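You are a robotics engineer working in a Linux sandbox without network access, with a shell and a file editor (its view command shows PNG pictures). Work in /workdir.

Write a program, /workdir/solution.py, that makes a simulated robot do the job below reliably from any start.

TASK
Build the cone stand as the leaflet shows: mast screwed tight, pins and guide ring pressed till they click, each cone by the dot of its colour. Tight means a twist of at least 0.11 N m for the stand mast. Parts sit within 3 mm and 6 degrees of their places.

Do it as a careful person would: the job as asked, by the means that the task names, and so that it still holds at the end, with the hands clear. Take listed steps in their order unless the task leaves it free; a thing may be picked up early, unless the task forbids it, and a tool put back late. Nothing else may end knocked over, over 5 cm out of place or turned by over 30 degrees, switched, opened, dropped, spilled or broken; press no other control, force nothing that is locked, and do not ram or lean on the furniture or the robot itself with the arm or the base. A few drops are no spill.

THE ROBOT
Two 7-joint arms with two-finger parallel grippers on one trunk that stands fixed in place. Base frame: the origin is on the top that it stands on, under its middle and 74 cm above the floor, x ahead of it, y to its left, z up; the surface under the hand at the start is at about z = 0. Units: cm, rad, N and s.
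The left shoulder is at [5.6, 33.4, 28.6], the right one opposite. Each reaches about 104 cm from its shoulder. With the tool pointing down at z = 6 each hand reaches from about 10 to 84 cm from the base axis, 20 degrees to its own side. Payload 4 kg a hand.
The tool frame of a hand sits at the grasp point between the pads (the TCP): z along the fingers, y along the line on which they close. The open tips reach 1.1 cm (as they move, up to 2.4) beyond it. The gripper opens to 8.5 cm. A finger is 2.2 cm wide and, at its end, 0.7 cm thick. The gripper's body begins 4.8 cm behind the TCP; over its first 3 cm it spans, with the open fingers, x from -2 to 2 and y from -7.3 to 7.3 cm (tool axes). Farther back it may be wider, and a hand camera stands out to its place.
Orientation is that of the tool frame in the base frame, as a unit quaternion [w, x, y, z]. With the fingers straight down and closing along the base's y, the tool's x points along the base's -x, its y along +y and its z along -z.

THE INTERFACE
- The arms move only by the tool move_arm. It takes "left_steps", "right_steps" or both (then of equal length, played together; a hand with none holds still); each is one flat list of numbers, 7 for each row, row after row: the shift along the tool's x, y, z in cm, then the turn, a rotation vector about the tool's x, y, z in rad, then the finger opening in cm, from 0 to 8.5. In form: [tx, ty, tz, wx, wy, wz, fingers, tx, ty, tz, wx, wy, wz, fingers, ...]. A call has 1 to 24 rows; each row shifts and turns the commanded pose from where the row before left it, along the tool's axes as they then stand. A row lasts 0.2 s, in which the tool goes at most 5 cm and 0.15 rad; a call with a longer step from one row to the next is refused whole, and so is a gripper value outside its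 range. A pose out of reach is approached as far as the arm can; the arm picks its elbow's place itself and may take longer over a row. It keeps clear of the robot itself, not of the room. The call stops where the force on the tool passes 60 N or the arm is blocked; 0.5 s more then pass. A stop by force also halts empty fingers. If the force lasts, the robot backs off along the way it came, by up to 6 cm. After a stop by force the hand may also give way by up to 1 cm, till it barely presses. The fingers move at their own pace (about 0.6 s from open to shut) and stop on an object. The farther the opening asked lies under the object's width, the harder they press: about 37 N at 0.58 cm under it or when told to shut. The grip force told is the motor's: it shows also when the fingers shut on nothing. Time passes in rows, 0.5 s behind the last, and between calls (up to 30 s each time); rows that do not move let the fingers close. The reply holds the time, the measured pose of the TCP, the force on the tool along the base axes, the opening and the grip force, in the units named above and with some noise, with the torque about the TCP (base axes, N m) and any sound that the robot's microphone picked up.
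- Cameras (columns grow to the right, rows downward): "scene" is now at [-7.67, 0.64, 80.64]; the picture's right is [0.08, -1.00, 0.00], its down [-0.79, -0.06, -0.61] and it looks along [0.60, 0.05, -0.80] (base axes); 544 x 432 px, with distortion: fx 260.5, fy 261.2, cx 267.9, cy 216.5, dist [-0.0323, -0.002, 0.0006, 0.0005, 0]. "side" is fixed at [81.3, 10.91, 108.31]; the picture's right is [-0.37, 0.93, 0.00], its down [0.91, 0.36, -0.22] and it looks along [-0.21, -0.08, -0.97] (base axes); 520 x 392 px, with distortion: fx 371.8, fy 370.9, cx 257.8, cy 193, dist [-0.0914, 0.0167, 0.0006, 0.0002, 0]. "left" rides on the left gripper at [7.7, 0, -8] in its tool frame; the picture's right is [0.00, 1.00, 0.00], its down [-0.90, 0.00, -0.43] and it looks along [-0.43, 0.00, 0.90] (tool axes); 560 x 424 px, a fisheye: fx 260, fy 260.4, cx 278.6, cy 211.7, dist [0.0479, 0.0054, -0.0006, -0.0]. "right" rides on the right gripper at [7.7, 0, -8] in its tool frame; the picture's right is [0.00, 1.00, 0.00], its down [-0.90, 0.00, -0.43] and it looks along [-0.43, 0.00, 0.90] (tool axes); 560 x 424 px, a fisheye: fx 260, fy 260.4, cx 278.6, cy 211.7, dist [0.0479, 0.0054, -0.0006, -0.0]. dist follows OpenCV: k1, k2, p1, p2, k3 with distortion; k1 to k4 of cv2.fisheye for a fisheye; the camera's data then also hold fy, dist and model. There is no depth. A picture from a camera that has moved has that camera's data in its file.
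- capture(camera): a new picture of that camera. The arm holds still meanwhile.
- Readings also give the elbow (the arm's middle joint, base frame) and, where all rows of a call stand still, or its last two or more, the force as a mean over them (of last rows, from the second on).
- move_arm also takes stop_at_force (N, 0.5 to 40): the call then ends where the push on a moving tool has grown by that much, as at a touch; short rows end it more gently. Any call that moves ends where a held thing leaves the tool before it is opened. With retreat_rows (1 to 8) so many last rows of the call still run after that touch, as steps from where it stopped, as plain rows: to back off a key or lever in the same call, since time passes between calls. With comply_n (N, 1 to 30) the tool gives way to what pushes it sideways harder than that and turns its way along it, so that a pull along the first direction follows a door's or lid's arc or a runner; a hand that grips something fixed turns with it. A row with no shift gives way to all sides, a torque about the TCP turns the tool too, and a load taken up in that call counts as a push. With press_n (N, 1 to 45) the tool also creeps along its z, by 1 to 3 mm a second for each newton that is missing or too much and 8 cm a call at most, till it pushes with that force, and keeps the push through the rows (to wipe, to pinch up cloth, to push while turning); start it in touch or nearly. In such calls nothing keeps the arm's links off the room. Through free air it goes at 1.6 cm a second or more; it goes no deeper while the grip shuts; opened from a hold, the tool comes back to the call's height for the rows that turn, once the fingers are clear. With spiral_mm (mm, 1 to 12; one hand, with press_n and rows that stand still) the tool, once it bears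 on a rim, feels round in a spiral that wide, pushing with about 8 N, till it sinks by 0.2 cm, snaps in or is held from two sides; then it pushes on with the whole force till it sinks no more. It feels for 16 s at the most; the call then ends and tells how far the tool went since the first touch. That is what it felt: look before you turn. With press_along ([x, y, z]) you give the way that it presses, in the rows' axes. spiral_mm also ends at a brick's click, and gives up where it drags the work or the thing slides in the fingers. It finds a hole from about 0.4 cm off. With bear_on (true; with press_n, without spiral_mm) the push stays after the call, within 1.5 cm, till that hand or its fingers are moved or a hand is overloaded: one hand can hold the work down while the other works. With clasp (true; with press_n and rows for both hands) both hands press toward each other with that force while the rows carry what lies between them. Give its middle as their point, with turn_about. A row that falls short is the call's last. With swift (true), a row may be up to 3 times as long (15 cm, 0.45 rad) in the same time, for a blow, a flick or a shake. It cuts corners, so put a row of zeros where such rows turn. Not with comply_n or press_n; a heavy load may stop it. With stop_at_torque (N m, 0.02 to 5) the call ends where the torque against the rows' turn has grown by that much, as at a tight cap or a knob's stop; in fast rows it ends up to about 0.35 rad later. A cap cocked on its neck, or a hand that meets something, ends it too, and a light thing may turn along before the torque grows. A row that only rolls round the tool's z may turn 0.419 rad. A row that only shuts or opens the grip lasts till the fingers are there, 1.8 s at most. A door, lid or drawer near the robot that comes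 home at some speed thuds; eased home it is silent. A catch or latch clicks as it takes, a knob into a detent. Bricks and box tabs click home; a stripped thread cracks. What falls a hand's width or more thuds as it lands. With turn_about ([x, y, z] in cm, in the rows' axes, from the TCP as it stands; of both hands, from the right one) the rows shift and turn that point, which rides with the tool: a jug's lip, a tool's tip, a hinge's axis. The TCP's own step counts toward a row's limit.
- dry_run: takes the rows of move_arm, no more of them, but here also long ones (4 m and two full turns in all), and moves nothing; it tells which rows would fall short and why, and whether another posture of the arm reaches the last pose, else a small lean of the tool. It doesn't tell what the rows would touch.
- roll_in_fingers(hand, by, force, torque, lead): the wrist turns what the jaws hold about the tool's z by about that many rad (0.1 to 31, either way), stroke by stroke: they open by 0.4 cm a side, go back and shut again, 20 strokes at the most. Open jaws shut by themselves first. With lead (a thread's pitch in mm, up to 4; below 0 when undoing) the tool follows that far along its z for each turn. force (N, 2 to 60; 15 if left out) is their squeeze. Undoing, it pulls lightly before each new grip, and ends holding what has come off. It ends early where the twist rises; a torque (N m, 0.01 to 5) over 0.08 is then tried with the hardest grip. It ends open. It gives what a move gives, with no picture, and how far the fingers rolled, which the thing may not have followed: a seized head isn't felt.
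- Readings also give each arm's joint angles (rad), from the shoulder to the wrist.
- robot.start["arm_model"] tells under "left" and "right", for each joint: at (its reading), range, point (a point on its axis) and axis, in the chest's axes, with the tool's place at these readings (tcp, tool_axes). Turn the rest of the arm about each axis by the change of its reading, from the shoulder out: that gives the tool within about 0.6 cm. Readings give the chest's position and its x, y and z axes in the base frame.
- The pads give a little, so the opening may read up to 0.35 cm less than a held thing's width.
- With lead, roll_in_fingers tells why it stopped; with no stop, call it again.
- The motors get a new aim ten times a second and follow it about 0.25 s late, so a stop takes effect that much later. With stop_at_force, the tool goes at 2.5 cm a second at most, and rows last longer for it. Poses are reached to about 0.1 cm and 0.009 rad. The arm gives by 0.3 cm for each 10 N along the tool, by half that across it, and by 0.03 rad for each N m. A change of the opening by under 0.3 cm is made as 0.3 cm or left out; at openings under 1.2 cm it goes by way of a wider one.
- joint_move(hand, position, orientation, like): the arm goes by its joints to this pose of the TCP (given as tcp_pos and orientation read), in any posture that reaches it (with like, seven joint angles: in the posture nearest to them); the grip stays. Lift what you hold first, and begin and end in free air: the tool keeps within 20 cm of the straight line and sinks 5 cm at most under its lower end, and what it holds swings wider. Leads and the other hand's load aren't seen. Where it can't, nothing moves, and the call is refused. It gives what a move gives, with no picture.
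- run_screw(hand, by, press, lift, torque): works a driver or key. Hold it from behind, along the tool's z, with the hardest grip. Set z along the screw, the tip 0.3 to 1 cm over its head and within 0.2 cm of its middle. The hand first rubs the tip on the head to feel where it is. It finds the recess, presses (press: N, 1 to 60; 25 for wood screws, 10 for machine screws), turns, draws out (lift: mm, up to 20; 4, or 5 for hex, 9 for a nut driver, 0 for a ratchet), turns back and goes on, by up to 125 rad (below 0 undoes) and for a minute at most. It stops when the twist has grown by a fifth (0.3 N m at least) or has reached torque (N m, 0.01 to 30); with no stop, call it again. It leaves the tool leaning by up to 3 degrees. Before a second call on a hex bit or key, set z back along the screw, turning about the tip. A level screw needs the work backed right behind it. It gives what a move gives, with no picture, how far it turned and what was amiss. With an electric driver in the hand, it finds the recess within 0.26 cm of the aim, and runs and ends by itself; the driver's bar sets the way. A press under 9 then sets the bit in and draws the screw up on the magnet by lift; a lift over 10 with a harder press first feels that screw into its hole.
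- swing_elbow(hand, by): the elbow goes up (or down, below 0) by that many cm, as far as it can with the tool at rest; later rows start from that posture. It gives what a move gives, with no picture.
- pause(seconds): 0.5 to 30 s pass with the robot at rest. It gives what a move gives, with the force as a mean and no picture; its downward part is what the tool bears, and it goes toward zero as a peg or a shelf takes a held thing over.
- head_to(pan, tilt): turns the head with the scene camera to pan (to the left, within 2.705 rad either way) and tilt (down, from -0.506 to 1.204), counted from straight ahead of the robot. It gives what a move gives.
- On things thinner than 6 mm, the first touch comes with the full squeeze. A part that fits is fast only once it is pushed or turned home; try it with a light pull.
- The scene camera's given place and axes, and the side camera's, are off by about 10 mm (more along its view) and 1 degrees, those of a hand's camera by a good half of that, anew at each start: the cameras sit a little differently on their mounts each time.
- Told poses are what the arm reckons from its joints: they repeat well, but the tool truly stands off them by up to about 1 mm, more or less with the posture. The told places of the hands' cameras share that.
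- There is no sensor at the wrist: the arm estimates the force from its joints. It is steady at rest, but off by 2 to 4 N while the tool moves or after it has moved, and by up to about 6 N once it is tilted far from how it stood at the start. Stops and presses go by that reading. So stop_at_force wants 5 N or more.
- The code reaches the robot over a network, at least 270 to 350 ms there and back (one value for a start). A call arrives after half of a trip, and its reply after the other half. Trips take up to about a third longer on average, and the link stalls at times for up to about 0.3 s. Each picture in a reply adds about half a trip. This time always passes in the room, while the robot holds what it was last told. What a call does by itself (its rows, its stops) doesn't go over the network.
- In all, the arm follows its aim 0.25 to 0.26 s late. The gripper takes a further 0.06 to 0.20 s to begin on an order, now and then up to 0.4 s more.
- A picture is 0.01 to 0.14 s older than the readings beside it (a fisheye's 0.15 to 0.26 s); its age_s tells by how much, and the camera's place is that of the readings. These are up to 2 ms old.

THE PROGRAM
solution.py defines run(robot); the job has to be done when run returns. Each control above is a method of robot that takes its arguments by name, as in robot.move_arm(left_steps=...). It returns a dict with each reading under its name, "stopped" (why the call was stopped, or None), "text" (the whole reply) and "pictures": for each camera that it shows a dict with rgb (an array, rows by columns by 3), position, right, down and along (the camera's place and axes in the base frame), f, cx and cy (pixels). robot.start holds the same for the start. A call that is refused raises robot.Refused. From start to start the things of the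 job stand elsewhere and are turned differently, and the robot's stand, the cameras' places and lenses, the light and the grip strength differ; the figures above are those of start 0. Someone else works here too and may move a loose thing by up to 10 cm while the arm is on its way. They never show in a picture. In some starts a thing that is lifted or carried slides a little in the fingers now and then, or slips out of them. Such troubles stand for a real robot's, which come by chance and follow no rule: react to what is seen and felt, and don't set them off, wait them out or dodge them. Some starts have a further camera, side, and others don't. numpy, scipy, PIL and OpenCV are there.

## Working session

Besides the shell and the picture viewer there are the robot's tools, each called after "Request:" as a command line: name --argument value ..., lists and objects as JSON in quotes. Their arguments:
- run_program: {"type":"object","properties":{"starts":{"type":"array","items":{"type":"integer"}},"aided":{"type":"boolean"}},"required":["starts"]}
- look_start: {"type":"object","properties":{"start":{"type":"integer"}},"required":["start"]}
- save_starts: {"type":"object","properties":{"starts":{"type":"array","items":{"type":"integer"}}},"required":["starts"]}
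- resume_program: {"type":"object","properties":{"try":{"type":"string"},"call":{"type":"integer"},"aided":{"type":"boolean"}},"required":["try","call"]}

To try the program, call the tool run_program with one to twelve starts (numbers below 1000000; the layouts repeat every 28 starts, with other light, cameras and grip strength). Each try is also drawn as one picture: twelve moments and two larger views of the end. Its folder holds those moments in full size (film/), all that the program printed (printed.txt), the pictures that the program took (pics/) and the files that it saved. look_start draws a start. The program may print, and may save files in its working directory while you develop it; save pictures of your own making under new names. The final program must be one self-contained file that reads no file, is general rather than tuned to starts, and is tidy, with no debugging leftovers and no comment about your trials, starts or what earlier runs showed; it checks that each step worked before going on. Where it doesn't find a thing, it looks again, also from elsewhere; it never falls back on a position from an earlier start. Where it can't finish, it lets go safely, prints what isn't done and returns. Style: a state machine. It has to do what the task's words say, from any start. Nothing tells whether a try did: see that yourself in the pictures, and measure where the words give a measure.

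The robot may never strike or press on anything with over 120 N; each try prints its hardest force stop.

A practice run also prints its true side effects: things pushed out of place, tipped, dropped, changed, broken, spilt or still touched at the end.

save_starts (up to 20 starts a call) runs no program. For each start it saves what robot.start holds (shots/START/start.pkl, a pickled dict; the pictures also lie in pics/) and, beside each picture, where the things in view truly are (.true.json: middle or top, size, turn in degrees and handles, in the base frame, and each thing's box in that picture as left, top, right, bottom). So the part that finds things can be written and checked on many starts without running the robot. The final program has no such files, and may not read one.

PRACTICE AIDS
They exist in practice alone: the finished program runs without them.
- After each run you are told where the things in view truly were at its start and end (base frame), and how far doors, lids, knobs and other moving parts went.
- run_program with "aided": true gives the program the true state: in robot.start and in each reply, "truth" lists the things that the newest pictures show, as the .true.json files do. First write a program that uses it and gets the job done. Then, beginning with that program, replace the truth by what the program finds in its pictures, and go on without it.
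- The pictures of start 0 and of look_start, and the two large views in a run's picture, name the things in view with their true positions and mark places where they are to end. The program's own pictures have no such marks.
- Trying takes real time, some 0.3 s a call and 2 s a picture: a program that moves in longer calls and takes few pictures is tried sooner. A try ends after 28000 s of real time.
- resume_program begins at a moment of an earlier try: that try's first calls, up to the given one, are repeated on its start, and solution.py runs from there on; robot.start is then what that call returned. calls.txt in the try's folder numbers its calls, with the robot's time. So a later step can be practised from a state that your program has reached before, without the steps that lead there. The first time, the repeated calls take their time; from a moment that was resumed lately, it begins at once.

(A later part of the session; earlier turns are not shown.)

```bash
cd /workdir; cat src/g_job.py | head -520
```

```text
# ---------------------------------------------------------------------------- the job

MAST_TORQUE = 0.22
THREAD_PITCH_MM = 1.25
SETBACKS_PER_PART = 7
CALIBRATION_VIEWS = ((0, 30, 0), (-1.9, 27, 12), (-0.9, 23, -8), (0, 29, 14), (0.9, 23, 8), (1.9, 27, -12))
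BASE_VIEWS = ((0, 0), (-1.5, 12), (1.5, -12), (-0.7, -16), (0.7, 16))


class Job:
    """The state machine. Each state does one step, checks it and returns the next state."""

    def __init__(self, robot):
        self.link = Link(robot)
        self.hands = [Hand(self.link, name) for name in ("left", "right")]
        self.bench = Bench(self.hands)
        self.slots = self.slot = self.plan = self.hand = None
        self.focus = None                   # where a part went missing
        self.base_lost = self.base_sought = False
        self.views = []
        self.setbacks = collections.Counter()
        self.misses = 0                     # failed attempts with the part in its present grasp

    def run(self):
        state = self.overlook
        while state:
            try:
                state = state()
            except Setback as setback:
                print(f"{state.__name__}: {setback}")
                self.setbacks[self.slot] += 1
                self.base_lost |= isinstance(setback, BaseLost)
                state = self.recover if self.setbacks[self.slot] <= SETBACKS_PER_PART else self.give_up

    def open_slots(self):
        filled = [part.slot for part in self.bench.parts]
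        return [slot for slot in self.slots if slot not in filled]

    # ---- finding things

    def overlook(self):
        """Moves the arms out of the head camera's way and finds the base and the leaflet."""
        for hand in self.hands:
            hand.shift(max(32 - hand.pose.p[2], 0) * Z)
        for hand in self.hands:
            self.bench.park(hand)
        for pan, tilt in ((0, 1.05), (0.45, 0.9), (-0.45, 0.9)):
            self.link.call("head_to", pan=pan, tilt=tilt)
            view = View(self.link.picture("scene"))
            base, score = find_base(view, 50 * X, 45)
            leaflet, match = find_leaflet(view, base)
            if score > 0.4 and match > 0.4:
                self.bench.overview, self.bench.base, self.bench.leaflet = view, base, leaflet
                self.bench.unseen = 10.5
                return self.calibrate
        raise Setback("the base and the leaflet are not to be seen")

    def calibrate(self):
        """Finds each hand camera's place on its tool, and the base's pose, from views of the base."""
        bench, self.views = self.bench, []
        rough = bench.base
        for hand in self.hands:
            views, sightings = [], []
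            for twist, distance, aside in CALIBRATION_VIEWS:
                view = bench.look_at(bench.base.p, distance, hand, twist, aside * hand.side)
                found = view and sight_base(view, refind_base(view, bench.base))
                if found:
                    bench.base = found[0]
                    views.append(view)
                    sightings.append(found[1])
            if len(views) < 4:
                raise Setback(f"the {hand.name} camera does not make out the base")
            mount, base, errors = fit_mount(views, sightings, bench.base)
            if max(errors) > 1.2:
                raise Setback("the views of the base do not agree")
            hand.mount, bench.base = mount, base
            for view in views:
                view.remount(mount)
            self.views += views
        eye = bench.overview.camera.p
        bench.overview.camera = bench.overview.camera.turned(swing(rough.p - eye, bench.base.p - eye), eye)
        bench.leaflet = find_leaflet(bench.overview, bench.base)[0]
        bench.colours = dot_colours(self.views, bench.base)
        self.slots = leaflet_slots(bench.colours)
        return self.survey

    def survey(self):
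        """Looks at the focus, then over the whole table and again from elsewhere, until no part is missing."""
        bench, rounds = self.bench, []
        if self.focus is not None:
            rounds.append([(self.focus + 7 * heading(2.5 * twist), twist) for twist in (-1.6, -0.5, 0.5, 1.6)])
        for xs, ys in (((24, 48, 72), (-46, -23, 0, 23, 46)), ((16, 38, 60, 78), (-35, -12, 12, 35))):
            aims = filter(bench.beside_leaflet, (vec(x, y, 0) for x in xs for y in ys))
            rounds.append([(aim, None) for aim in sorted(aims, key=bearing)])
        views, self.views, self.focus = self.views, [], None
        for aims in rounds:
            views += filter(None, [bench.look_at(aim, 34, twist=twist) for aim, twist in aims])
            if self.slot:
                bench.search_slot(views, self.slot)
            bench.update(views)
            if bench.complete():
                break
        bench.unseen = -9.0
        return self.choose

    def relocate(self):
        """Finds the base again, from above everything that stands on it."""
        bench = self.bench
        bench.unseen = max([BASE_TOP, *(part.top for part in bench.parts if bench.over_base(part.centre))])
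        for hand in self.hands:
            hand.shift(max(bench.unseen + 4 - hand.body()[:, 2].min(), 0) * Z)
        views = [hand.look() for hand in self.hands if hand.load]
        free = [hand for hand in self.hands if not hand.load]
        for (twist, aside), hand in itertools.product(BASE_VIEWS, free):
            view = bench.look_at(bench.base.p, 42, hand, twist, aside * hand.side)
            views += [view] * bool(view)
            if view and len(views) > 1 and bench.spot_base(views):
                self.base_lost, self.base_sought, bench.unseen = False, True, -9.0
                return self.onward() if bench.loads() else self.survey
        raise Setback("the base is not to be seen")

    # ---- fetching a part

    def choose(self):
        """Picks the next slot in the leaflet's order, and a part and a grasp for it."""
        bench, slots = self.bench, self.open_slots()
        if not slots:
            return self.inspect
        slots = [slot for slot in slots if slot.step == slots[0].step]
        slots.sort(key=lambda slot: -norm(slot.pose(bench.base).p))
        options = [(slot, [part]) for slot in slots for part in bench.loose() if slot.holds(part, bench.base)]
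        options += [(slot, [part for part in bench.loose() if part.kind is slot.kind]) for slot in slots]
        plans = ((slot, fetching_plan(bench, slot, parts)) for slot, parts in options)
        detours = ((slot, clearing_plan(bench, slot, part)) for slot, parts in options[-1:] for part in parts
                   if self.setbacks[slot] < SETBACKS_PER_PART)
        for slot, plan in itertools.chain(plans, detours):
            if plan:
                self.link.clicked &= slot is self.slot and slot.holds(plan.part, bench.base)
                self.slot, self.plan, self.hand = slot, plan, plan.hand
                self.misses, self.base_sought = 0, False
                return self.approach
        bench.blocked.clear()
        raise Setback(f"no {slots[0].kind.name} is found within reach")

    def approach(self):
        """Goes above the part and makes sure that it and its neighbours are where they were seen."""
        bench, hand, plan = self.bench, self.hand, self.plan
        bench.park(bench.other(hand))
        if hand.wound_up:
            bench.park(hand)
        hand.asked = plan.part.kind.opening
        bench.travel(hand, plan.pick.shifted(plan.rise))
        view, others = hand.look(), bench.others(plan.part)
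        self.focus = plan.part.centre * [1, 1, 0]
        part, share = fit_resting([view], plan.part, others, 0.3)
        if share < (0.4 if self.setbacks[self.slot] else 0.55) or presence([view], part, others)[1] < 0.45:
            bench.parts = others
            raise Setback(f"the {part.kind.name} is not where it was")
        for other in bench.loose():
            seen, fill = presence([view], other, bench.others(other))
            if norm(other.centre - part.centre) < 18 and seen > 0.9 and fill < 0.25:
                bench.parts.remove(other)
                raise Setback(f"a {other.kind.name} nearby is not where it was")
        plan.pick = part.pose @ plan.part.pose.inverse() @ plan.pick
        plan.part.pose = part.pose
        return self.grasp

    def grasp(self):
        bench, hand, plan = self.bench, self.hand, self.plan
        kind = plan.part.kind
        hand.glide(plan.pick.shifted(plan.rise))
        if hand.shift(plan.pick.p + 0.15 * Z - hand.pose.p, 0.5, stop_at_force=9):
            bench.blocked.append(plan.pick)
            raise Setback(f"the fingers met something on their way to the {kind.name}")
        hand.centre(0 * Z, plan.pick.p)
        if not hand.closes_on(kind.width(plan.height)):
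            raise Setback(f"the fingers closed to {hand.opening} cm, not on the {kind.name}")
        bench.parts.remove(plan.part)
        held = hand.pose.inverse() @ plan.part.pose
        hand.load = Part(kind, held.shifted(-held.at(plan.height)[1] * Y))
        if self.slot.holds(plan.part, bench.base):
            return self.steady if kind is MAST else self.align
        hand.shift(min(plan.rise[2], 5) * Z, 1.2)
        return self.onward()

    def onward(self):
        """The state that takes the part in hand further."""
        return self.hand_over if self.plan.passing else self.set_aside if self.plan.setting else self.carry

    def set_aside(self):
        """Sets a part down on the bare table, so that it or its neighbour is easier to take."""
        hand = self.hand
        self.setbacks[self.slot] += 1
        self.bench.travel(hand, self.plan.setting.shifted(5 * Z))
        hand.glide(self.plan.setting)
        hand.shift(-(SETTING_GAP + 0.5) * Z, 0.15, stop_at_force=6)
        self.focus = hand.carried.centre * [1, 1, 0]
        self.let_go(hand.carried)
        return self.survey

    def fit_load(self, hand, views):
        """Refits the part in a hand. Gives it, the share of matching outline and whether it has slid."""
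        tool = next(view.tool for view in views if view.hand is hand)
        part, share, slid = fit_held(views, Part(hand.load.kind, tool @ hand.load.pose), tool, self.bench.parts)
        return Part(part.kind, tool.inverse() @ part.pose), share, slid

    def hand_over(self):
        """Passes the mast from the hand that has it by its middle to the one that will screw it in."""
        bench, giver, taker = self.bench, self.hand, self.bench.other(self.hand)
        give, take = self.plan.passing
        bench.travel(giver, give)
        taker.asked = MAST.opening
        bench.travel(taker, take.shifted(-5.5 * take.axis))
        views = [giver.look(), taker.look()]
        giver.load, share, _ = self.fit_load(giver, views)
        if share < 0.3:
            raise Setback("the mast is not in the fingers as it was taken")
        mast = giver.carried.pose
        take = take.turned(swing(-take.axis, mast.axis), take.p)
        take = Pose(mast.at(grasp_pose(MAST, MAST.grip_height, 0.0).p[2]), take.R)
        taker.glide(take.shifted(-5.5 * take.axis))
        if taker.shift(take.p - taker.pose.p, 0.5, stop_at_force=9):
            raise Setback("the fingers met the mast's head")
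        taker.centre(0 * Z, take.p)
        if not taker.closes_on(MAST.grip_width):
            raise Setback("the second hand missed the mast")
        taker.load, giver.load = Part(MAST, taker.pose.inverse() @ giver.carried.pose), None
        self.hand, self.plan.passing = taker, None
        giver.grip(MAST.opening)
        giver.shift(-6 * giver.pose.axis)
        taker.load = self.fit_load(taker, [giver.look(), taker.look()])[0]
        return self.carry

    # ---- building it in

    def hover(self, slot):
        bench, hand = self.bench, self.hand
        bench.park(bench.other(hand))
        cost, pose = placing(bench, hand, slot, hand.load.pose.inverse())
        if np.isinf(cost):
            raise Setback(f"the {slot.kind.name} can't be brought to its place in this grasp")
        bench.travel(hand, pose.shifted(slot.travel()))

    def carry(self):
        self.hover(self.slot)
        return self.examine

    def side_view(self, first, aim):
        """The other hand's view of a point near the base, placed so that both views agree on the base."""
        bench = self.bench
        view = bench.look_across(aim, first)
        base = view and bench.base_in(view, self.slot.kind is RING)
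        if base:
            view.camera = bench.base @ base.inverse() @ view.camera
        return view

    def examine(self):
        """Measures the base and the part in one picture, and in case of doubt also from the side."""
        bench, hand, kind = self.bench, self.hand, self.slot.kind
        view = hand.look()
        if not bench.track_base(view, kind is RING) and not self.base_sought:
            raise BaseLost("the base is not where it was")
        load, share, doubt = (hand.load, 1, True) if kind in (MAST, PIN) else self.fit_load(hand, [view])
        side = (doubt or self.misses or share < 0.5) and self.side_view(view, hand.carried.pose.at(0.5))
        if side:
            load, share, _ = self.fit_load(hand, [view, side])
        if share < 0.2:
            raise Setback(f"the {kind.name} is not in the fingers as it was taken")
        hand.load = load
        if side and self.misses and kind is HOLDER:
            self.slot.lean = bench.pin_lean([view, side], self.slot)
        return self.steady if kind is MAST else self.align

    def steady(self):
        """The free hand pins the base down with its fingertips, so that it doesn't turn with the mast."""
        bench, helper = self.bench, self.bench.other(self.hand)
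        pose = steadying_pose(bench, helper)
        if pose is None:
            raise Setback("the free hand can't reach the base")
        helper.asked = 0
        bench.travel(helper, pose.shifted(3.5 * Z))
        if not bench.track_base(self.hand.look()) or not helper.shift(-4.5 * Z, 0.3, stop_at_force=6):
            raise BaseLost("the base is not under the free hand")
        helper.press(14, 8, bear_on=True)
        if not bench.track_base(self.hand.look()):
            raise BaseLost("the base is not where it was")
        return self.align

    def engaged(self):
        """Whether the part in hand has entered its slot."""
        return self.link.clicked or self.slot.holds(self.hand.carried, self.bench.base)

    def align(self):
        """Brings the part upright and in line with its slot, just over it unless it is in already."""
        hand, slot, base = self.hand, self.slot, self.bench.base
        part, place = hand.carried.pose, slot.pose(base, slot.entry + 0.7).p + slot.lean
        if self.engaged():
            place = slot.pose(base, self.height()).p
        if place[2] > part.p[2]:
            hand.shift((place[2] - part.p[2]) * Z, 0.5)
        part = Pose(place, turn(swing(part.axis, Z)) @ part.R)
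        if slot.kind is RING:
            part = part.turned(wrap(base.yaw - part.yaw, np.pi / 2) * Z, part.p)
        hand.glide(part @ hand.load.pose.inverse(), 1.0)
        hand.centre(hand.load.pose.p, part.p)
        return self.insert if self.engaged() else self.enter

    def height(self):
        return self.hand.carried.pose.p[2]

    def lower(self, floor):
        """Lowers the part until it bears on something, or down to this height."""
        for force in (6, 8, 10):
            before = self.height()
            self.hand.shift(min(floor - before, -0.1) * Z, 0.33, stop_at_force=force)
            if self.height() < floor + 1.3 or self.height() > before - 0.7:
                break

    def enter(self):
        """Lowers the part slowly into the mouth of its slot, with a push only if it is held firmly."""
        hand, slot, firm = self.hand, self.slot, self.slot.kind not in TAPERED
        hand.shift((slot.entry - 0.8 - self.height()) * Z, 0.12, stop_at_force=6)
        if self.height() > slot.entry - 0.45 and firm:
            hand.press(12)
        if self.height() > slot.entry - 0.45 and self.misses >= (1 if firm else 2):
            hand.press(9, spiral_mm=3)
        if self.height() > slot.entry - 0.35 and not self.link.clicked:
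            hand.ease()
            raise Setback(f"the {slot.kind.name} does not go in")
        if slot.lean.any() and self.height() > slot.seat + 3:
            hand.shift(-slot.lean - 1.5 * Z, 0.12, stop_at_force=8)
        return self.insert

    def insert(self):
        slot = self.slot
        self.lower(slot.seat - 0.3)
        if self.height() > slot.seat + 1.0 and not self.link.clicked:
            raise Setback(f"the {slot.kind.name} does not go down to its seat")
        if slot.kind is MAST and self.height() < slot.seat - 0.2:
            self.hand.shift(slot.travel(), 0.5)
            raise BaseLost("the mast does not meet its stud")
        return {MAST: self.start_thread, PIN: self.click, RING: self.click}.get(slot.kind, self.settle)

    def settle(self):
        """Centres a part that has play on its seat."""
        bench, hand, kind = self.bench, self.hand, self.slot.kind
        view, held = hand.look(), hand.carried.pose
        bench.track_base(view)
        held = held.shifted((self.slot.seat - held.p[2]) * Z)
        part, share = fit_part([view], kind, held, bench.parts, [0.15, 0.15, 0.02, 0.005, 0.005, 1e-3])
        if share > 0.55:
            hand.load.pose = view.tool.inverse() @ part.pose
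        middle = hand.load.centre
        hand.centre(middle, vec(*self.slot.pose(bench.base).p[:2], hand.pose.apply(middle)[2]))
        return self.release

    def click(self):
        """Presses ever harder until the part clicks, and then right home."""
        hand = self.hand
        for force in (16, 24, 31, 38, 45):
            if not self.link.clicked:
                hand.press(force)
        if not self.link.clicked:
            hand.shift(0.6 * hand.pressing_way, 0.2, stop_at_force=10)
        hand.press(16)
        return self.release

    def start_thread(self):
        """Gives the mast its first half turn without letting go of it."""
        bench, hand = self.bench, self.hand
        tool, mast = hand.pose, hand.carried.pose
        turns = np.arange(0.14, min(hand.twist(hand.here[None])[0] + 1.9, 3.4), 0.14)
        hand.follow([tool.turned(-angle * mast.axis, mast.p) for angle in turns],
                    press_n=8, stop_at_torque=MAST_TORQUE)
        bench.parts.append(Part(MAST, self.slot.pose(bench.base, self.slot.seat + 0.4)))
        hand.load, self.focus = None, bench.base.p
        hand.grip(3.2)
        return self.tighten

    def tighten(self):
        """Rolls the mast down, with the hand centred on it anew for each turn, until it is tight twice."""
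        bench, hand = self.bench, self.hand
        mast, tight = bench.parts[-1], 0
        for _ in range(12):
            view = hand.look()
            if not bench.track_base(view):
                raise BaseLost("the base is not where it was")
            if presence([view], mast, bench.others(mast))[1] < 0.5:
                raise Setback("the mast does not stand on its stud")
            grasp = mast.pose.at(grasp_pose(MAST, MAST.grip_height, 0.0).p[2])
            hand.glide(Pose(grasp, turn(swing(hand.pose.axis, -Z)) @ hand.pose.R))
            hand.centre(0 * Z, grasp)
            reply = self.link.call("roll_in_fingers", hand=hand.name, by=6.5, lead=THREAD_PITCH_MM,
                                   torque=MAST_TORQUE)
            hand.asked, rolled = hand.opening, reply["fingers rolled"]
            mast.pose.p[2] = max(mast.pose.p[2] - rolled * THREAD_PITCH_MM / (20 * np.pi), self.slot.seat)
            tight = tight + 1 if "torque" in str(reply["stopped"]) else 0
            if tight > 1 and rolled < 1.5:
                bench.parts.remove(mast)
                return self.release
        raise Setback("the mast does not get tight")

    def let_go(self, part):
        """Opens the fingers and lifts them clear of the part."""
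        hand = self.hand
        hand.ease()
        hand.load = None
        self.bench.parts.append(part)
        hand.grip(part.kind.opening)
        hand.shift((part.top + HEADROOM - hand.pose.p[2]) * Z, 1.5)

    def release(self):
        part = Part(self.slot.kind, self.slot.pose(self.bench.base))
        part.slot = self.slot
        self.let_go(part)
        if part.kind is MAST:
            self.bench.other(self.hand).shift(4 * Z)
        return self.verify

    def seated(self, part, views, aside, height=0.45):
        """Whether the views show a built-in part in its place, and the part as they show it, if at all."""
        others = self.bench.others(part)
        rise, lean = (0.25, 0.03) if len(views) > 1 else (0.02, 0.006)
        spread = [0.15, 0.15, rise, lean, lean, 0.05 if part.kind is RING else 1e-3]
        fitted, share = fit_part(views, part.kind, part.pose, others, spread)
        seen, fill = presence(views, fitted, others)
        if seen < 0.5:
            return True, part
        if share < 0.3 or fill < 0.4:
            return False, None
        miss = fitted.centre - part.centre
        return norm(miss[:2]) < aside and miss[2] < height and fitted.pose.tilt < 0.08, fitted

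    def check_seat(self, part, views, aside, height=0.45):
        """Takes a built-in part for a loose or a missing one unless the views show it in its place."""
        home, fitted = self.seated(part, views, aside, height)
        if not home:
            self.bench.parts = self.bench.others(part) + [fitted] * bool(fitted)
            self.slot, self.focus = part.slot, None if fitted else part.centre * [1, 1, 0]
            raise Setback(f"the {part.kind.name} is not home")

    def verify(self):
        """Looks at the part just set down; in case of doubt, or if it did not click, also from the side."""
        bench, part, view = self.bench, self.bench.parts[-1], self.hand.look()
        bench.track_base(view, part.kind is RING)
        aside = 0.35 if part.kind in (MAST, RING) else 0.2 + 0.04 * self.setbacks[self.slot]
        silent = part.kind in (PIN, RING) and not self.link.clicked
        if silent or not self.seated(part, [view], aside)[0]:
            views = [view, *filter(None, [self.side_view(view, part.centre)])]
            self.check_seat(part, views, aside, 0.2 if silent else 0.45)
        self.focus = None
        return self.choose

    def inspect(self):
        """Checks the finished stand from several sides."""
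        bench = self.bench
        sights = [bench.look_at(bench.base.at(8) + 3 * hand.side * Y, 36, hand, twist, aside)
                  for hand in self.hands for twist, aside in ((-1.2, 14), (1.2, -14))]
        views = list(filter(None, sights))
        for part in bench.built():
            if part.kind not in (PIN, HOLDER):
                self.check_seat(part, views, 0.45)
        return self.finish

    # ---- ending, and what follows a setback

    def recover(self):
        """Gets the hands free, then goes on from what they hold. A part that is in its slot stays there."""
        if self.slots is None:
            return self.overlook
        self.misses += 1
        for hand in self.hands:
            if hand.load and not hand.holding:
                hand.load, self.focus = None, hand.pose.p * [1, 1, 0]
            stays = hand.load and self.engaged() and self.height() < self.slot.seat + 4
            if stays and (self.misses > 2 or self.base_lost):
                self.focus = hand.carried.centre * [1, 1, 0]
                self.let_go(hand.carried)
            elif not hand.load and self.bench.close_by(hand):
                if hand.holding:
                    hand.grip(min(hand.opening + 1.5, 8.5))
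                hand.shift(-5 * hand.pose.axis, 0.5, stop_at_force=12)
        if not any(hand.load for hand in self.hands):
            for hand in self.hands:
                hand.asked = 8.5
            begun = self.slot and any(self.slot.holds(part, self.bench.base) for part in self.bench.loose())
            return self.relocate if self.base_lost else self.choose if begun and self.focus is None else self.survey
        over_slot = norm((self.hand.carried.pose.p - self.slot.pose(self.bench.base).p)[:2]) < 1.5
        if over_slot and self.misses < 4 and not self.base_lost:
            return self.examine
        self.hand.shift(2.5 * Z, 0.5, stop_at_force=12)
        if self.base_lost:
            return self.relocate
        return self.put_back if self.misses > 3 else self.onward()

    def put_back(self):
        """Sets the part down where it was taken from, to take it anew."""
        bench, kind, place = self.bench, self.hand.load.kind, self.plan.part.pose.p
        self.hover(Slot(None, kind, bench.base.local(place), 3.0, 1.0))
        self.lower(-0.3)
        self.focus = place * [1, 1, 0]
        self.let_go(self.hand.carried)
        return self.survey

    def give_up(self):
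        """Puts down what is held, takes the hands away and tells what is left to do."""
        steps = [self.put_back] if self.hand and self.hand.load and not self.plan.passing else []
        for step in steps + [self.withdraw]:
            try:
                step()
            except Setback as setback:
                print(f"give_up: {setback}")
        left = [slot.kind.name for slot in self.open_slots()] if self.slots else ["everything"]
        print("Not done:", ", ".join(left) or "the last check of the stand")
        return None

    def withdraw(self):
        for hand in self.hands:
```

```bash
cd /workdir; tail -20 src/g_job.py; cat src/f_bench.py
```

```text
    def withdraw(self):
        for hand in self.hands:
            if hand.load:
                hand.shift(-hand.carried.bottom * Z, 0.5, stop_at_force=8)
                hand.load = None
            if hand.holding:
                hand.grip(min(hand.opening + 2, 8.5))
                hand.shift(8 * Z)
        for hand in self.hands:
            self.bench.park(hand)

    def finish(self):
        self.withdraw()
        print("The cone stand is built.")
        return None


def run(robot):
    Job(robot).run()


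# ---------------------------------------------------------------------------- the bench

class Slot:
    """Where a part belongs on the base: the heights of its lower end as it enters and once it is home."""

    def __init__(self, step, kind, place, entry, seat):
        self.step, self.kind, self.place, self.entry, self.seat = step, kind, place * [1, 1, 0], entry, seat
        self.lean = 0 * Z                   # how far its mouth stands aside, as on a pin that leans

    def pose(self, base, height=None):
        return base @ Pose(self.place + (self.seat if height is None else height) * Z)

    def travel(self):
        """From the seat up to where the part hovers before it goes in."""
        return (self.entry + 2.2 - self.seat) * Z

    def holds(self, part, base):
        """Whether a part is in this slot, or has entered it."""
        place = self.pose(base).local(part.pose.p)
        return (part.kind is self.kind and part.pose.tilt < 0.2 and norm(place[:2]) < 0.6
                and -1.5 < place[2] < self.entry - self.seat - 0.2)


def leaflet_slots(colours):
    return ([Slot(0, MAST, 0 * Z, 3.4, 2.3)]
            + [Slot(1, PIN, hole, BASE_TOP, 0.6) for hole in HOLES]
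            + [Slot(2, HOLDER, hole, 9.4, 2.1) for hole in HOLES]
            + [Slot(3, CONES[colour], hole, 9.4, 2.4) for hole, colour in zip(HOLES, colours)]
            + [Slot(4, RING, 0 * Z, 23.5, 22.2)])


class Bench:
    """What is known of the things on the table, and the hands' ways between them."""

    def __init__(self, hands):
        self.hands = hands
        self.base = self.colours = self.leaflet = self.overview = None
        self.parts = []
        self.blocked = []                   # grasps on the way to which the fingers met something
        self.unseen = 27.0                  # height of the tallest thing whose place isn't known
        self.random = np.random.default_rng(0)

    def other(self, hand):
        return self.hands[self.hands[0] is hand]

    def loose(self):
        return [part for part in self.parts if part.slot is None]

    def built(self):
        return [part for part in self.parts if part.slot]

    def others(self, part):
        return [other for other in self.parts if other is not part]

    def loads(self):
        return [hand.carried for hand in self.hands if hand.load]

    def complete(self):
        return len(self.parts + self.loads()) >= sum(KIT.values())

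    def over_base(self, point):
        return abs(self.base.local(point)[:2]).max() < BASE_HALF + 1

    def beside_leaflet(self, point):
        return np.any(abs(self.leaflet.local(point)[:2]) > [21, 9.65])

    def bare_places(self):
        """Places on the table with nothing around them, the most central first."""
        places = vec(*itertools.product(range(28, 64, 5), range(-50, 51, 5), [0]))
        around = places[:, None] + np.vstack([radius * heading(angles(12)) for radius in (2, 4, 6)])
        bare = self.overview.like("table", self.overview.project(around)).mean(1) > 0.93
        bare &= self.obstacles(self.hands[0], other_parked=True).gaps(np.c_[places, 0 * bare + 3][:, None]) > 4
        return sorted(places[bare], key=lambda place: norm(place - 45 * X))[:24]

    def fingertip_floor(self, part, height):
        """How low the fingertips may go beside a lying part, at this height on its axis."""
        point, (level, rise) = part.pose.at(height), part.kind.lying
        if self.over_base(point) and point[2] > BASE_TOP + 0.3:
            return BASE_TOP + 0.28
        return np.clip(point[2] - level - height * np.sin(rise), 0, TRAY_FLOOR) + 0.18

    def obstacles(self, hand, without=(), floor=-9.0, other_parked=False, base=True):
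        other = self.other(hand)
        body = (other.balls(other.coordinates([other.parking]), gripper_balls(8.5))[0]
                if other_parked and not other.load else other.body())
        balls = [ROBOT_BALLS, body] + [part.balls for part in self.parts if part not in without]
        blocks = [below(max(floor, self.unseen))]
        if self.leaflet:
            blocks.append(block(self.leaflet.apply(LEAFLET), 1.5))
        if self.base and base:
            plate = np.vstack([BASE_HALF * CORNERS + z * Z for z in (0, BASE_TOP)])
            blocks.append(block(self.base.apply(plate)))
        return Obstacles(balls, blocks)

    def close_by(self, hand):
        """Whether a hand is down among the things, or next to one."""
        return hand.pose.p[2] < 12 or self.obstacles(hand).gaps(hand.body()) < 1.5

    def travel(self, hand, goal):
        hand.travel(goal, self.obstacles(hand, floor=2.0))

    def park(self, hand):
        """Takes a hand out of the way, unless it holds a part: that one stays over the table."""
        if norm(hand.pose.p - hand.parking.p) > 2 and not hand.load:
            self.travel(hand, hand.parking)
        if hand.wound_up and not hand.load:
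            hand.unwind()

    def view_from(self, hand, poses, costs):
        """The hand's view from the cheapest of these poses that it can get to, or None."""
        for i in np.argsort(costs)[:min(2, np.isfinite(costs).sum())]:
            try:
                self.travel(hand, poses[i])
                return hand.look()
            except NoWay:
                continue
        return None

    def look_at(self, aim, distance, hand=None, twist=None, aside=0.0):
        """A hand camera's view of a point from above, or None if no hand can get there."""
        for hand in [hand] if hand else sorted(self.hands, key=lambda hand: norm(hand.shoulder - aim)):
            across = unit(np.cross(aim - hand.shoulder, Z))
            poses = hand.viewpoints(aim, distance, np.outer([0, 0.3, 0.6, -0.3, -0.6], across), aside)
            q = hand.coordinates(poses)
            obstacles = self.obstacles(hand, floor=5.0, other_parked=True)
            costs = hand.stance(poses, 0 * Z, hand.tool_balls(), obstacles) + 2 * norm(q[:, 3:5])
            costs += 0.3 * abs(q[:, 5] - hand.here[5]) if twist is None else 3 * abs(hand.twist(q) - twist)
            if np.isfinite(costs.min()):
                if norm((self.other(hand).pose.p - aim)[:2]) < 42:
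                    self.park(self.other(hand))
                return self.view_from(hand, poses, costs)
        return None

    def look_across(self, aim, first):
        """The other hand's slanting view of a point, as nearly across the first view as can be, or None."""
        hand = self.other(first.hand)
        across = heading(bearing(aim - hand.shoulder) - np.pi / 2 + vec(0, -0.6, 0.6, -1.2, 1.2))
        poses = hand.viewpoints(aim, 27, np.vstack([lean * across for lean in (0.6, 0.85, 1.05)]))
        obstacles = self.obstacles(hand, floor=2.0)
        sights = unit(np.array([pose.apply(CAMERA_MOUNT.p) for pose in poses]) - aim)
        lines = aim + sights[:, None] * np.arange(4.5, 24, 1.5)[:, None]
        gaps = obstacles.gaps(np.concatenate([lines, 0 * lines[..., :1]], -1))
        costs = hand.stance(poses, 0 * Z, hand.tool_balls(), obstacles) + 8 * ramp(gaps, 1.2, 0)
        costs += 6 * np.maximum(sights @ unit(first.camera.p - aim), 0.3) ** 2
        costs += 4 * ramp(abs(sights[:, 2] - 0.42), 0.08, 0.3) + 0.5 * self.random.random(len(costs))
        view = self.view_from(hand, poses, costs)
        if view:
            view.mask_gripper(first.tool, first.opening)
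            hand.go_back()
        return view

    def move_base(self, base):
        for part in self.parts:
            if self.over_base(part.centre):
                part.pose = base @ self.base.inverse() @ part.pose
        self.base = base

    def base_in(self, view, by_mast=False):
        """The base's pose as a view shows it, or None. The mast stands in for marks that are hidden."""
        parts = self.parts + self.loads()
        base, agree = fit_base(view, self.base, parts)
        mast = next((part for part in self.built() if part.kind is MAST), None)
        if mast and (by_mast or agree < 2):
            others = [part for part in parts if part is not mast]
            start = base @ self.base.inverse() @ mast.pose
            fitted, share = fit_part([view], MAST, start, others, [0.2, 0.2, 0.01, 1e-3, 1e-3, 1e-3])
            seen, fill = presence([view], fitted, others)
            if share > 0.5 and seen > 0.2 and fill > 0.5:
                shift = (fitted.pose.p - start.p) * [1, 1, 0]
                return base.shifted(shift) if by_mast or norm(shift) > 0.25 else base
        return base if agree >= 2 else None

    def track_base(self, view, by_mast=False):
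        """Refits the base in a view; returns whether it was seen there."""
        base = self.base_in(view, by_mast)
        if base:
            self.move_base(base)
        return bool(base)

    def spot_base(self, views):
        """Searches the views for the base; returns whether two of them show it."""
        before = self.base
        self.move_base(find_stand(views, self.base, self.colours, self.built()))
        found = sum(map(self.track_base, views)) > 1
        if not found:
            self.move_base(before)
        return found

    def pin_lean(self, views, slot):
        """How far the top of the pin under a slot stands aside, as far as the views show it."""
        pin = next(part for part in in_line(self, slot.pose(self.base)) if part.kind is PIN)
        spread = [0.2, 0.2, 0.05, 0.05, 0.05, 1e-3]
        fitted, share = fit_part(views, PIN, pin.pose, self.others(pin) + self.loads(), spread)
        return (fitted.pose.at(PIN.length) - pin.pose.at(PIN.length)) * [1, 1, 0] * (share > 0.5)

    def search_slot(self, views, slot):
        """Finds a missing part that has fallen into its slot. A cone or holder may be home that way."""
        if missing(slot.kind, self.parts) and not any(slot.holds(part, self.base) for part in self.parts):
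            seat = slot.pose(self.base)
            quality, part = confirmed(views, Part(slot.kind, seat), self.parts)
            if quality and slot.holds(part, self.base):
                self.parts.append(part)
                if slot.kind in TAPERED and norm(part.pose.p - seat.p) < 0.2:
                    part.pose, part.slot = seat, slot

    def update(self, views):
        """Drops the loose parts that are no longer in their places, and searches for what is missing."""
        for part in self.loose():
            others = self.others(part)
            seen, fill = presence(views, part, others)
            quality, again = confirmed(views, part, others) if seen > 1.5 else (0, part)
            if quality:
                part.pose = again.pose
            elif seen > 1.5 and fill < 0.6:
                self.parts = others
        self.parts = find_parts(views, self.parts, self.beside_leaflet)


# ---------------------------------------------------------------------------- plans

MAST_MIDDLES = (10.2, 7.6, 12.6)            # where the lying mast may be taken
SETTING_GAP = 1.5
HEADROOM = 3.65                             # of the TCP over a part, for the fingertips to be clear of it


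class Plan:
    """How a part is taken, and what is done with it if it can't go straight to its slot."""

    def __init__(self, cost, part, hand, height, grasp, pick):
        self.cost, self.part, self.hand = cost, part, hand
        self.height, self.grasp, self.pick = height, grasp, pick
        self.passing = None                 # to pass it on: the tool poses of the giver and of the taker
        self.setting = None                 # to set it down elsewhere: the tool's pose just above there

    @property
    def rise(self):
        return approach_rise(self.part, self.grasp)


def cheapest(costs, options):
    return (costs.min(), options[costs.argmin()]) if len(options) else (np.inf, None)


def approach_rise(part, grasp):
    """From the grasp up to where the fingertips are above the part."""
    return max(part.top + HEADROOM - (part.pose @ grasp).p[2], 3.5) * Z if part.upright else 6.0 * Z


def finger_sweep(kind):
    return np.vstack([gripper_balls(kind.grip_width), gripper_balls(kind.opening)])


def in_line(bench, pose):
    """The parts that share a pose's upright axis: those that a part is set onto, or the part itself."""
    return [part for part in bench.parts if part.upright and norm((part.pose.p - pose.p)[:2]) < 0.7]


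def placing(bench, hand, slot, grasp):
    """The cost and tool pose of seating a part that is held like this, with the best turn about its axis."""
    kind, seat = slot.kind, slot.pose(bench.base)
    poses = [pose @ grasp for pose in spun(seat, seat_spins(kind))]
    obstacles = bench.obstacles(hand, in_line(bench, seat), other_parked=True)
    costs = hand.stance(poses, slot.travel(), finger_sweep(kind), obstacles)
    if kind is MAST:
        costs += abs(hand.twist(hand.coordinates(poses)) - 1.8)
    return cheapest(costs, poses)


def pickings(bench, hand, part, height, lean, penalty):
    """A plan for each way in which a hand can take a part at this height and lean."""
    obstacles = bench.obstacles(hand, [part] + in_line(bench, part.pose), other_parked=True)
    floor = 0.0 if part.upright else bench.fingertip_floor(part, height)
    for grasp, poses in grasps(part, height, lean, floor):
        costs = hand.stance(poses, approach_rise(part, grasp), finger_sweep(part.kind), obstacles)
        for tried in bench.blocked:
            costs[[norm(pose.p - tried.p) < 2 and abs(pose.R[:, 1] @ tried.R[:, 1]) > 0.9 for pose in poses]] = np.inf
        if np.isfinite(costs.min()):
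            yield Plan(costs.min() + penalty, part, hand, height, grasp, poses[costs.argmin()])


def pickings_from_above(bench, hands, part, heights):
    """Plans for taking a part with the fingers about plumb, the easiest first."""
    plumb = 0.0 if part.upright else np.pi / 2
    plans = [plan for hand, height, slant in itertools.product(hands, heights, np.linspace(-0.8, 0.8, 9))
             for plan in pickings(bench, hand, part, height, plumb + slant, 3 * abs(slant) + (height != heights[0]))]
    return sorted(plans, key=lambda plan: plan.cost)


def direct_plan(bench, slot, parts):
    """The easiest way to bring one of these parts to the slot in a single grasp."""
    best = None
    for lean in [0.0] if slot.kind is MAST else sorted(np.arange(-1.25, 1.3, 0.125), key=abs):
        if best and best.cost < 4 * abs(lean):
            break
        for hand, part in itertools.product(bench.hands, parts):
            for plan in pickings(bench, hand, part, part.kind.grip_height, lean, 4 * abs(lean)):
                if not best or plan.cost < best.cost:
                    plan.cost += placing(bench, hand, slot, plan.grasp)[0]
                if plan.cost < (best.cost if best else np.inf):
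                    best = plan
    return best


def setting_plan(bench, part, suits):
    """Moves a part to a place on the bare table that suits. A holder on its side is let fall upright."""
    kind = part.kind
    heights = [kind.grip_height] + [share * kind.length for share in (0.6, 0.8) if not part.upright]
    plans = pickings_from_above(bench, bench.hands, part, heights)[:12]
    tilt = 0.0 if part.upright else 0.45 if kind is HOLDER else np.pi / 2 - kind.lying[1]
    before = slanting(part.pose.p, bearing(part.pose.axis), part.pose.tilt)
    obstacles = {hand: bench.obstacles(hand, other_parked=True) for hand in bench.hands}
    for place, direction in itertools.product(bench.bare_places(), angles(6)):
        after = Part(kind, slanting(0 * Z, direction, tilt))
        after.pose.p = place - vec(*after.centre[:2], after.bottom)
        for plan in plans:
            plan.setting = (after.pose @ before.inverse() @ plan.pick).shifted(SETTING_GAP * Z)
            if plan.hand.stance([plan.setting], 5 * Z, finger_sweep(kind), obstacles[plan.hand])[0] < 4:
                if suits(after):
                    return plan
                break
    return None


def clearing_plan(bench, slot, part):
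    """For a part that can't be taken for its slot: lays it down more handily, or takes a neighbour away."""
    def handy(moved):
        onward = direct_plan(bench, slot, [moved])
        return onward and onward.cost < 10

    def distance(other):
        return norm((other.centre - part.centre)[:2])

    plan = None if part.upright or part.kind is MAST else setting_plan(bench, part, handy)
    for other in sorted(bench.loose(), key=distance):
        if not plan and other.kind in TAPERED and other.upright and 0 < distance(other) < 14:
            plan = setting_plan(bench, other, lambda moved: distance(moved) > 20)
    return plan


def passing_poses(bench, giver, grasp):
    """Both tools' poses for passing the mast on, its head leaning toward the taker, or None."""
    taker, best = bench.other(giver), (np.inf, None)
    second, fingers = grasp_pose(MAST, MAST.grip_height, 0.0), gripper_balls(MAST.opening)
    for x, y, z, veer in itertools.product((52, 44, 58), (6, -4, 14), (19, 25), (0, -0.5, 0.5)):
        frame = slanting(vec(x, y * giver.side, z), veer + taker.side * np.pi / 2, np.pi / 4)
        frame = frame.shifted(-grasp.p[2] * frame.axis)
        gives = [pose @ grasp for pose in spun(frame, [0, np.pi])]
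        give = min(gives, key=lambda pose: pose.axis[2])
        obstacles = bench.obstacles(giver, floor=6.0, other_parked=True)
        cost = giver.stance([give], -7 * give.axis, fingers, obstacles)[0]
        if cost < best[0]:
            obstacles = bench.obstacles(taker, floor=6.0, other_parked=True)
            obstacles.groups.append(giver.balls(giver.coordinates([give]), fingers)[0])
            takes = [pose @ second for pose in spun(frame, angles(12))]
            costs = taker.stance(takes, 5 * frame.axis, fingers, obstacles)
            extra, take = cheapest(costs + 0.3 * abs(taker.twist(taker.coordinates(takes)) - 1), takes)
            if cost + extra < best[0]:
                best = (cost + extra, (give, take))
        if best[0] < 1.2:
            break
    return best[1]


def passing_plan(bench, slot, part):
    """One hand takes the lying mast by its middle, the other takes it over by its head."""
    second = grasp_pose(MAST, MAST.grip_height, 0.0)
    givers = [hand for hand in bench.hands if np.isfinite(placing(bench, bench.other(hand), slot, second)[0])]
    for height in MAST_MIDDLES:
        for plan in pickings_from_above(bench, givers, part, [height]):
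            plan.passing = passing_poses(bench, plan.hand, plan.grasp)
            if plan.passing:
                return plan
    return None


def fetching_plan(bench, slot, parts):
    if slot.kind is MAST and parts and not parts[0].upright:
        return passing_plan(bench, slot, parts[0])
    return direct_plan(bench, slot, parts)


def steadying_pose(bench, hand):
    """A pose with the shut fingertips just over the base near an edge, clear of the screwing hand."""
    poses = []
    for angle, veer, roll in itertools.product(angles(4), (0, -0.6, 0.6), (-np.pi / 2, np.pi / 2, 0)):
        R = bench.base.R @ turn((angle + veer) * Z) @ turn(0.55 * Y) @ turn(roll * Z) @ DOWN
        tip = bench.base.apply(7.3 * heading(angle) + BASE_TOP * Z)
        poses.append(Pose(tip + 0.6 * Z - tip_reach(0) * R[:, 2], R))
    obstacles = bench.obstacles(hand, base=False)
    obstacles.groups.append(vec(*[(*(bench.base.p + z * Z), 10.0) for z in (27, 32, 37)]))
    cost, pose = cheapest(hand.stance(poses, 4 * Z, gripper_balls(0), obstacles), poses)
    return pose if np.isfinite(cost) else None
```

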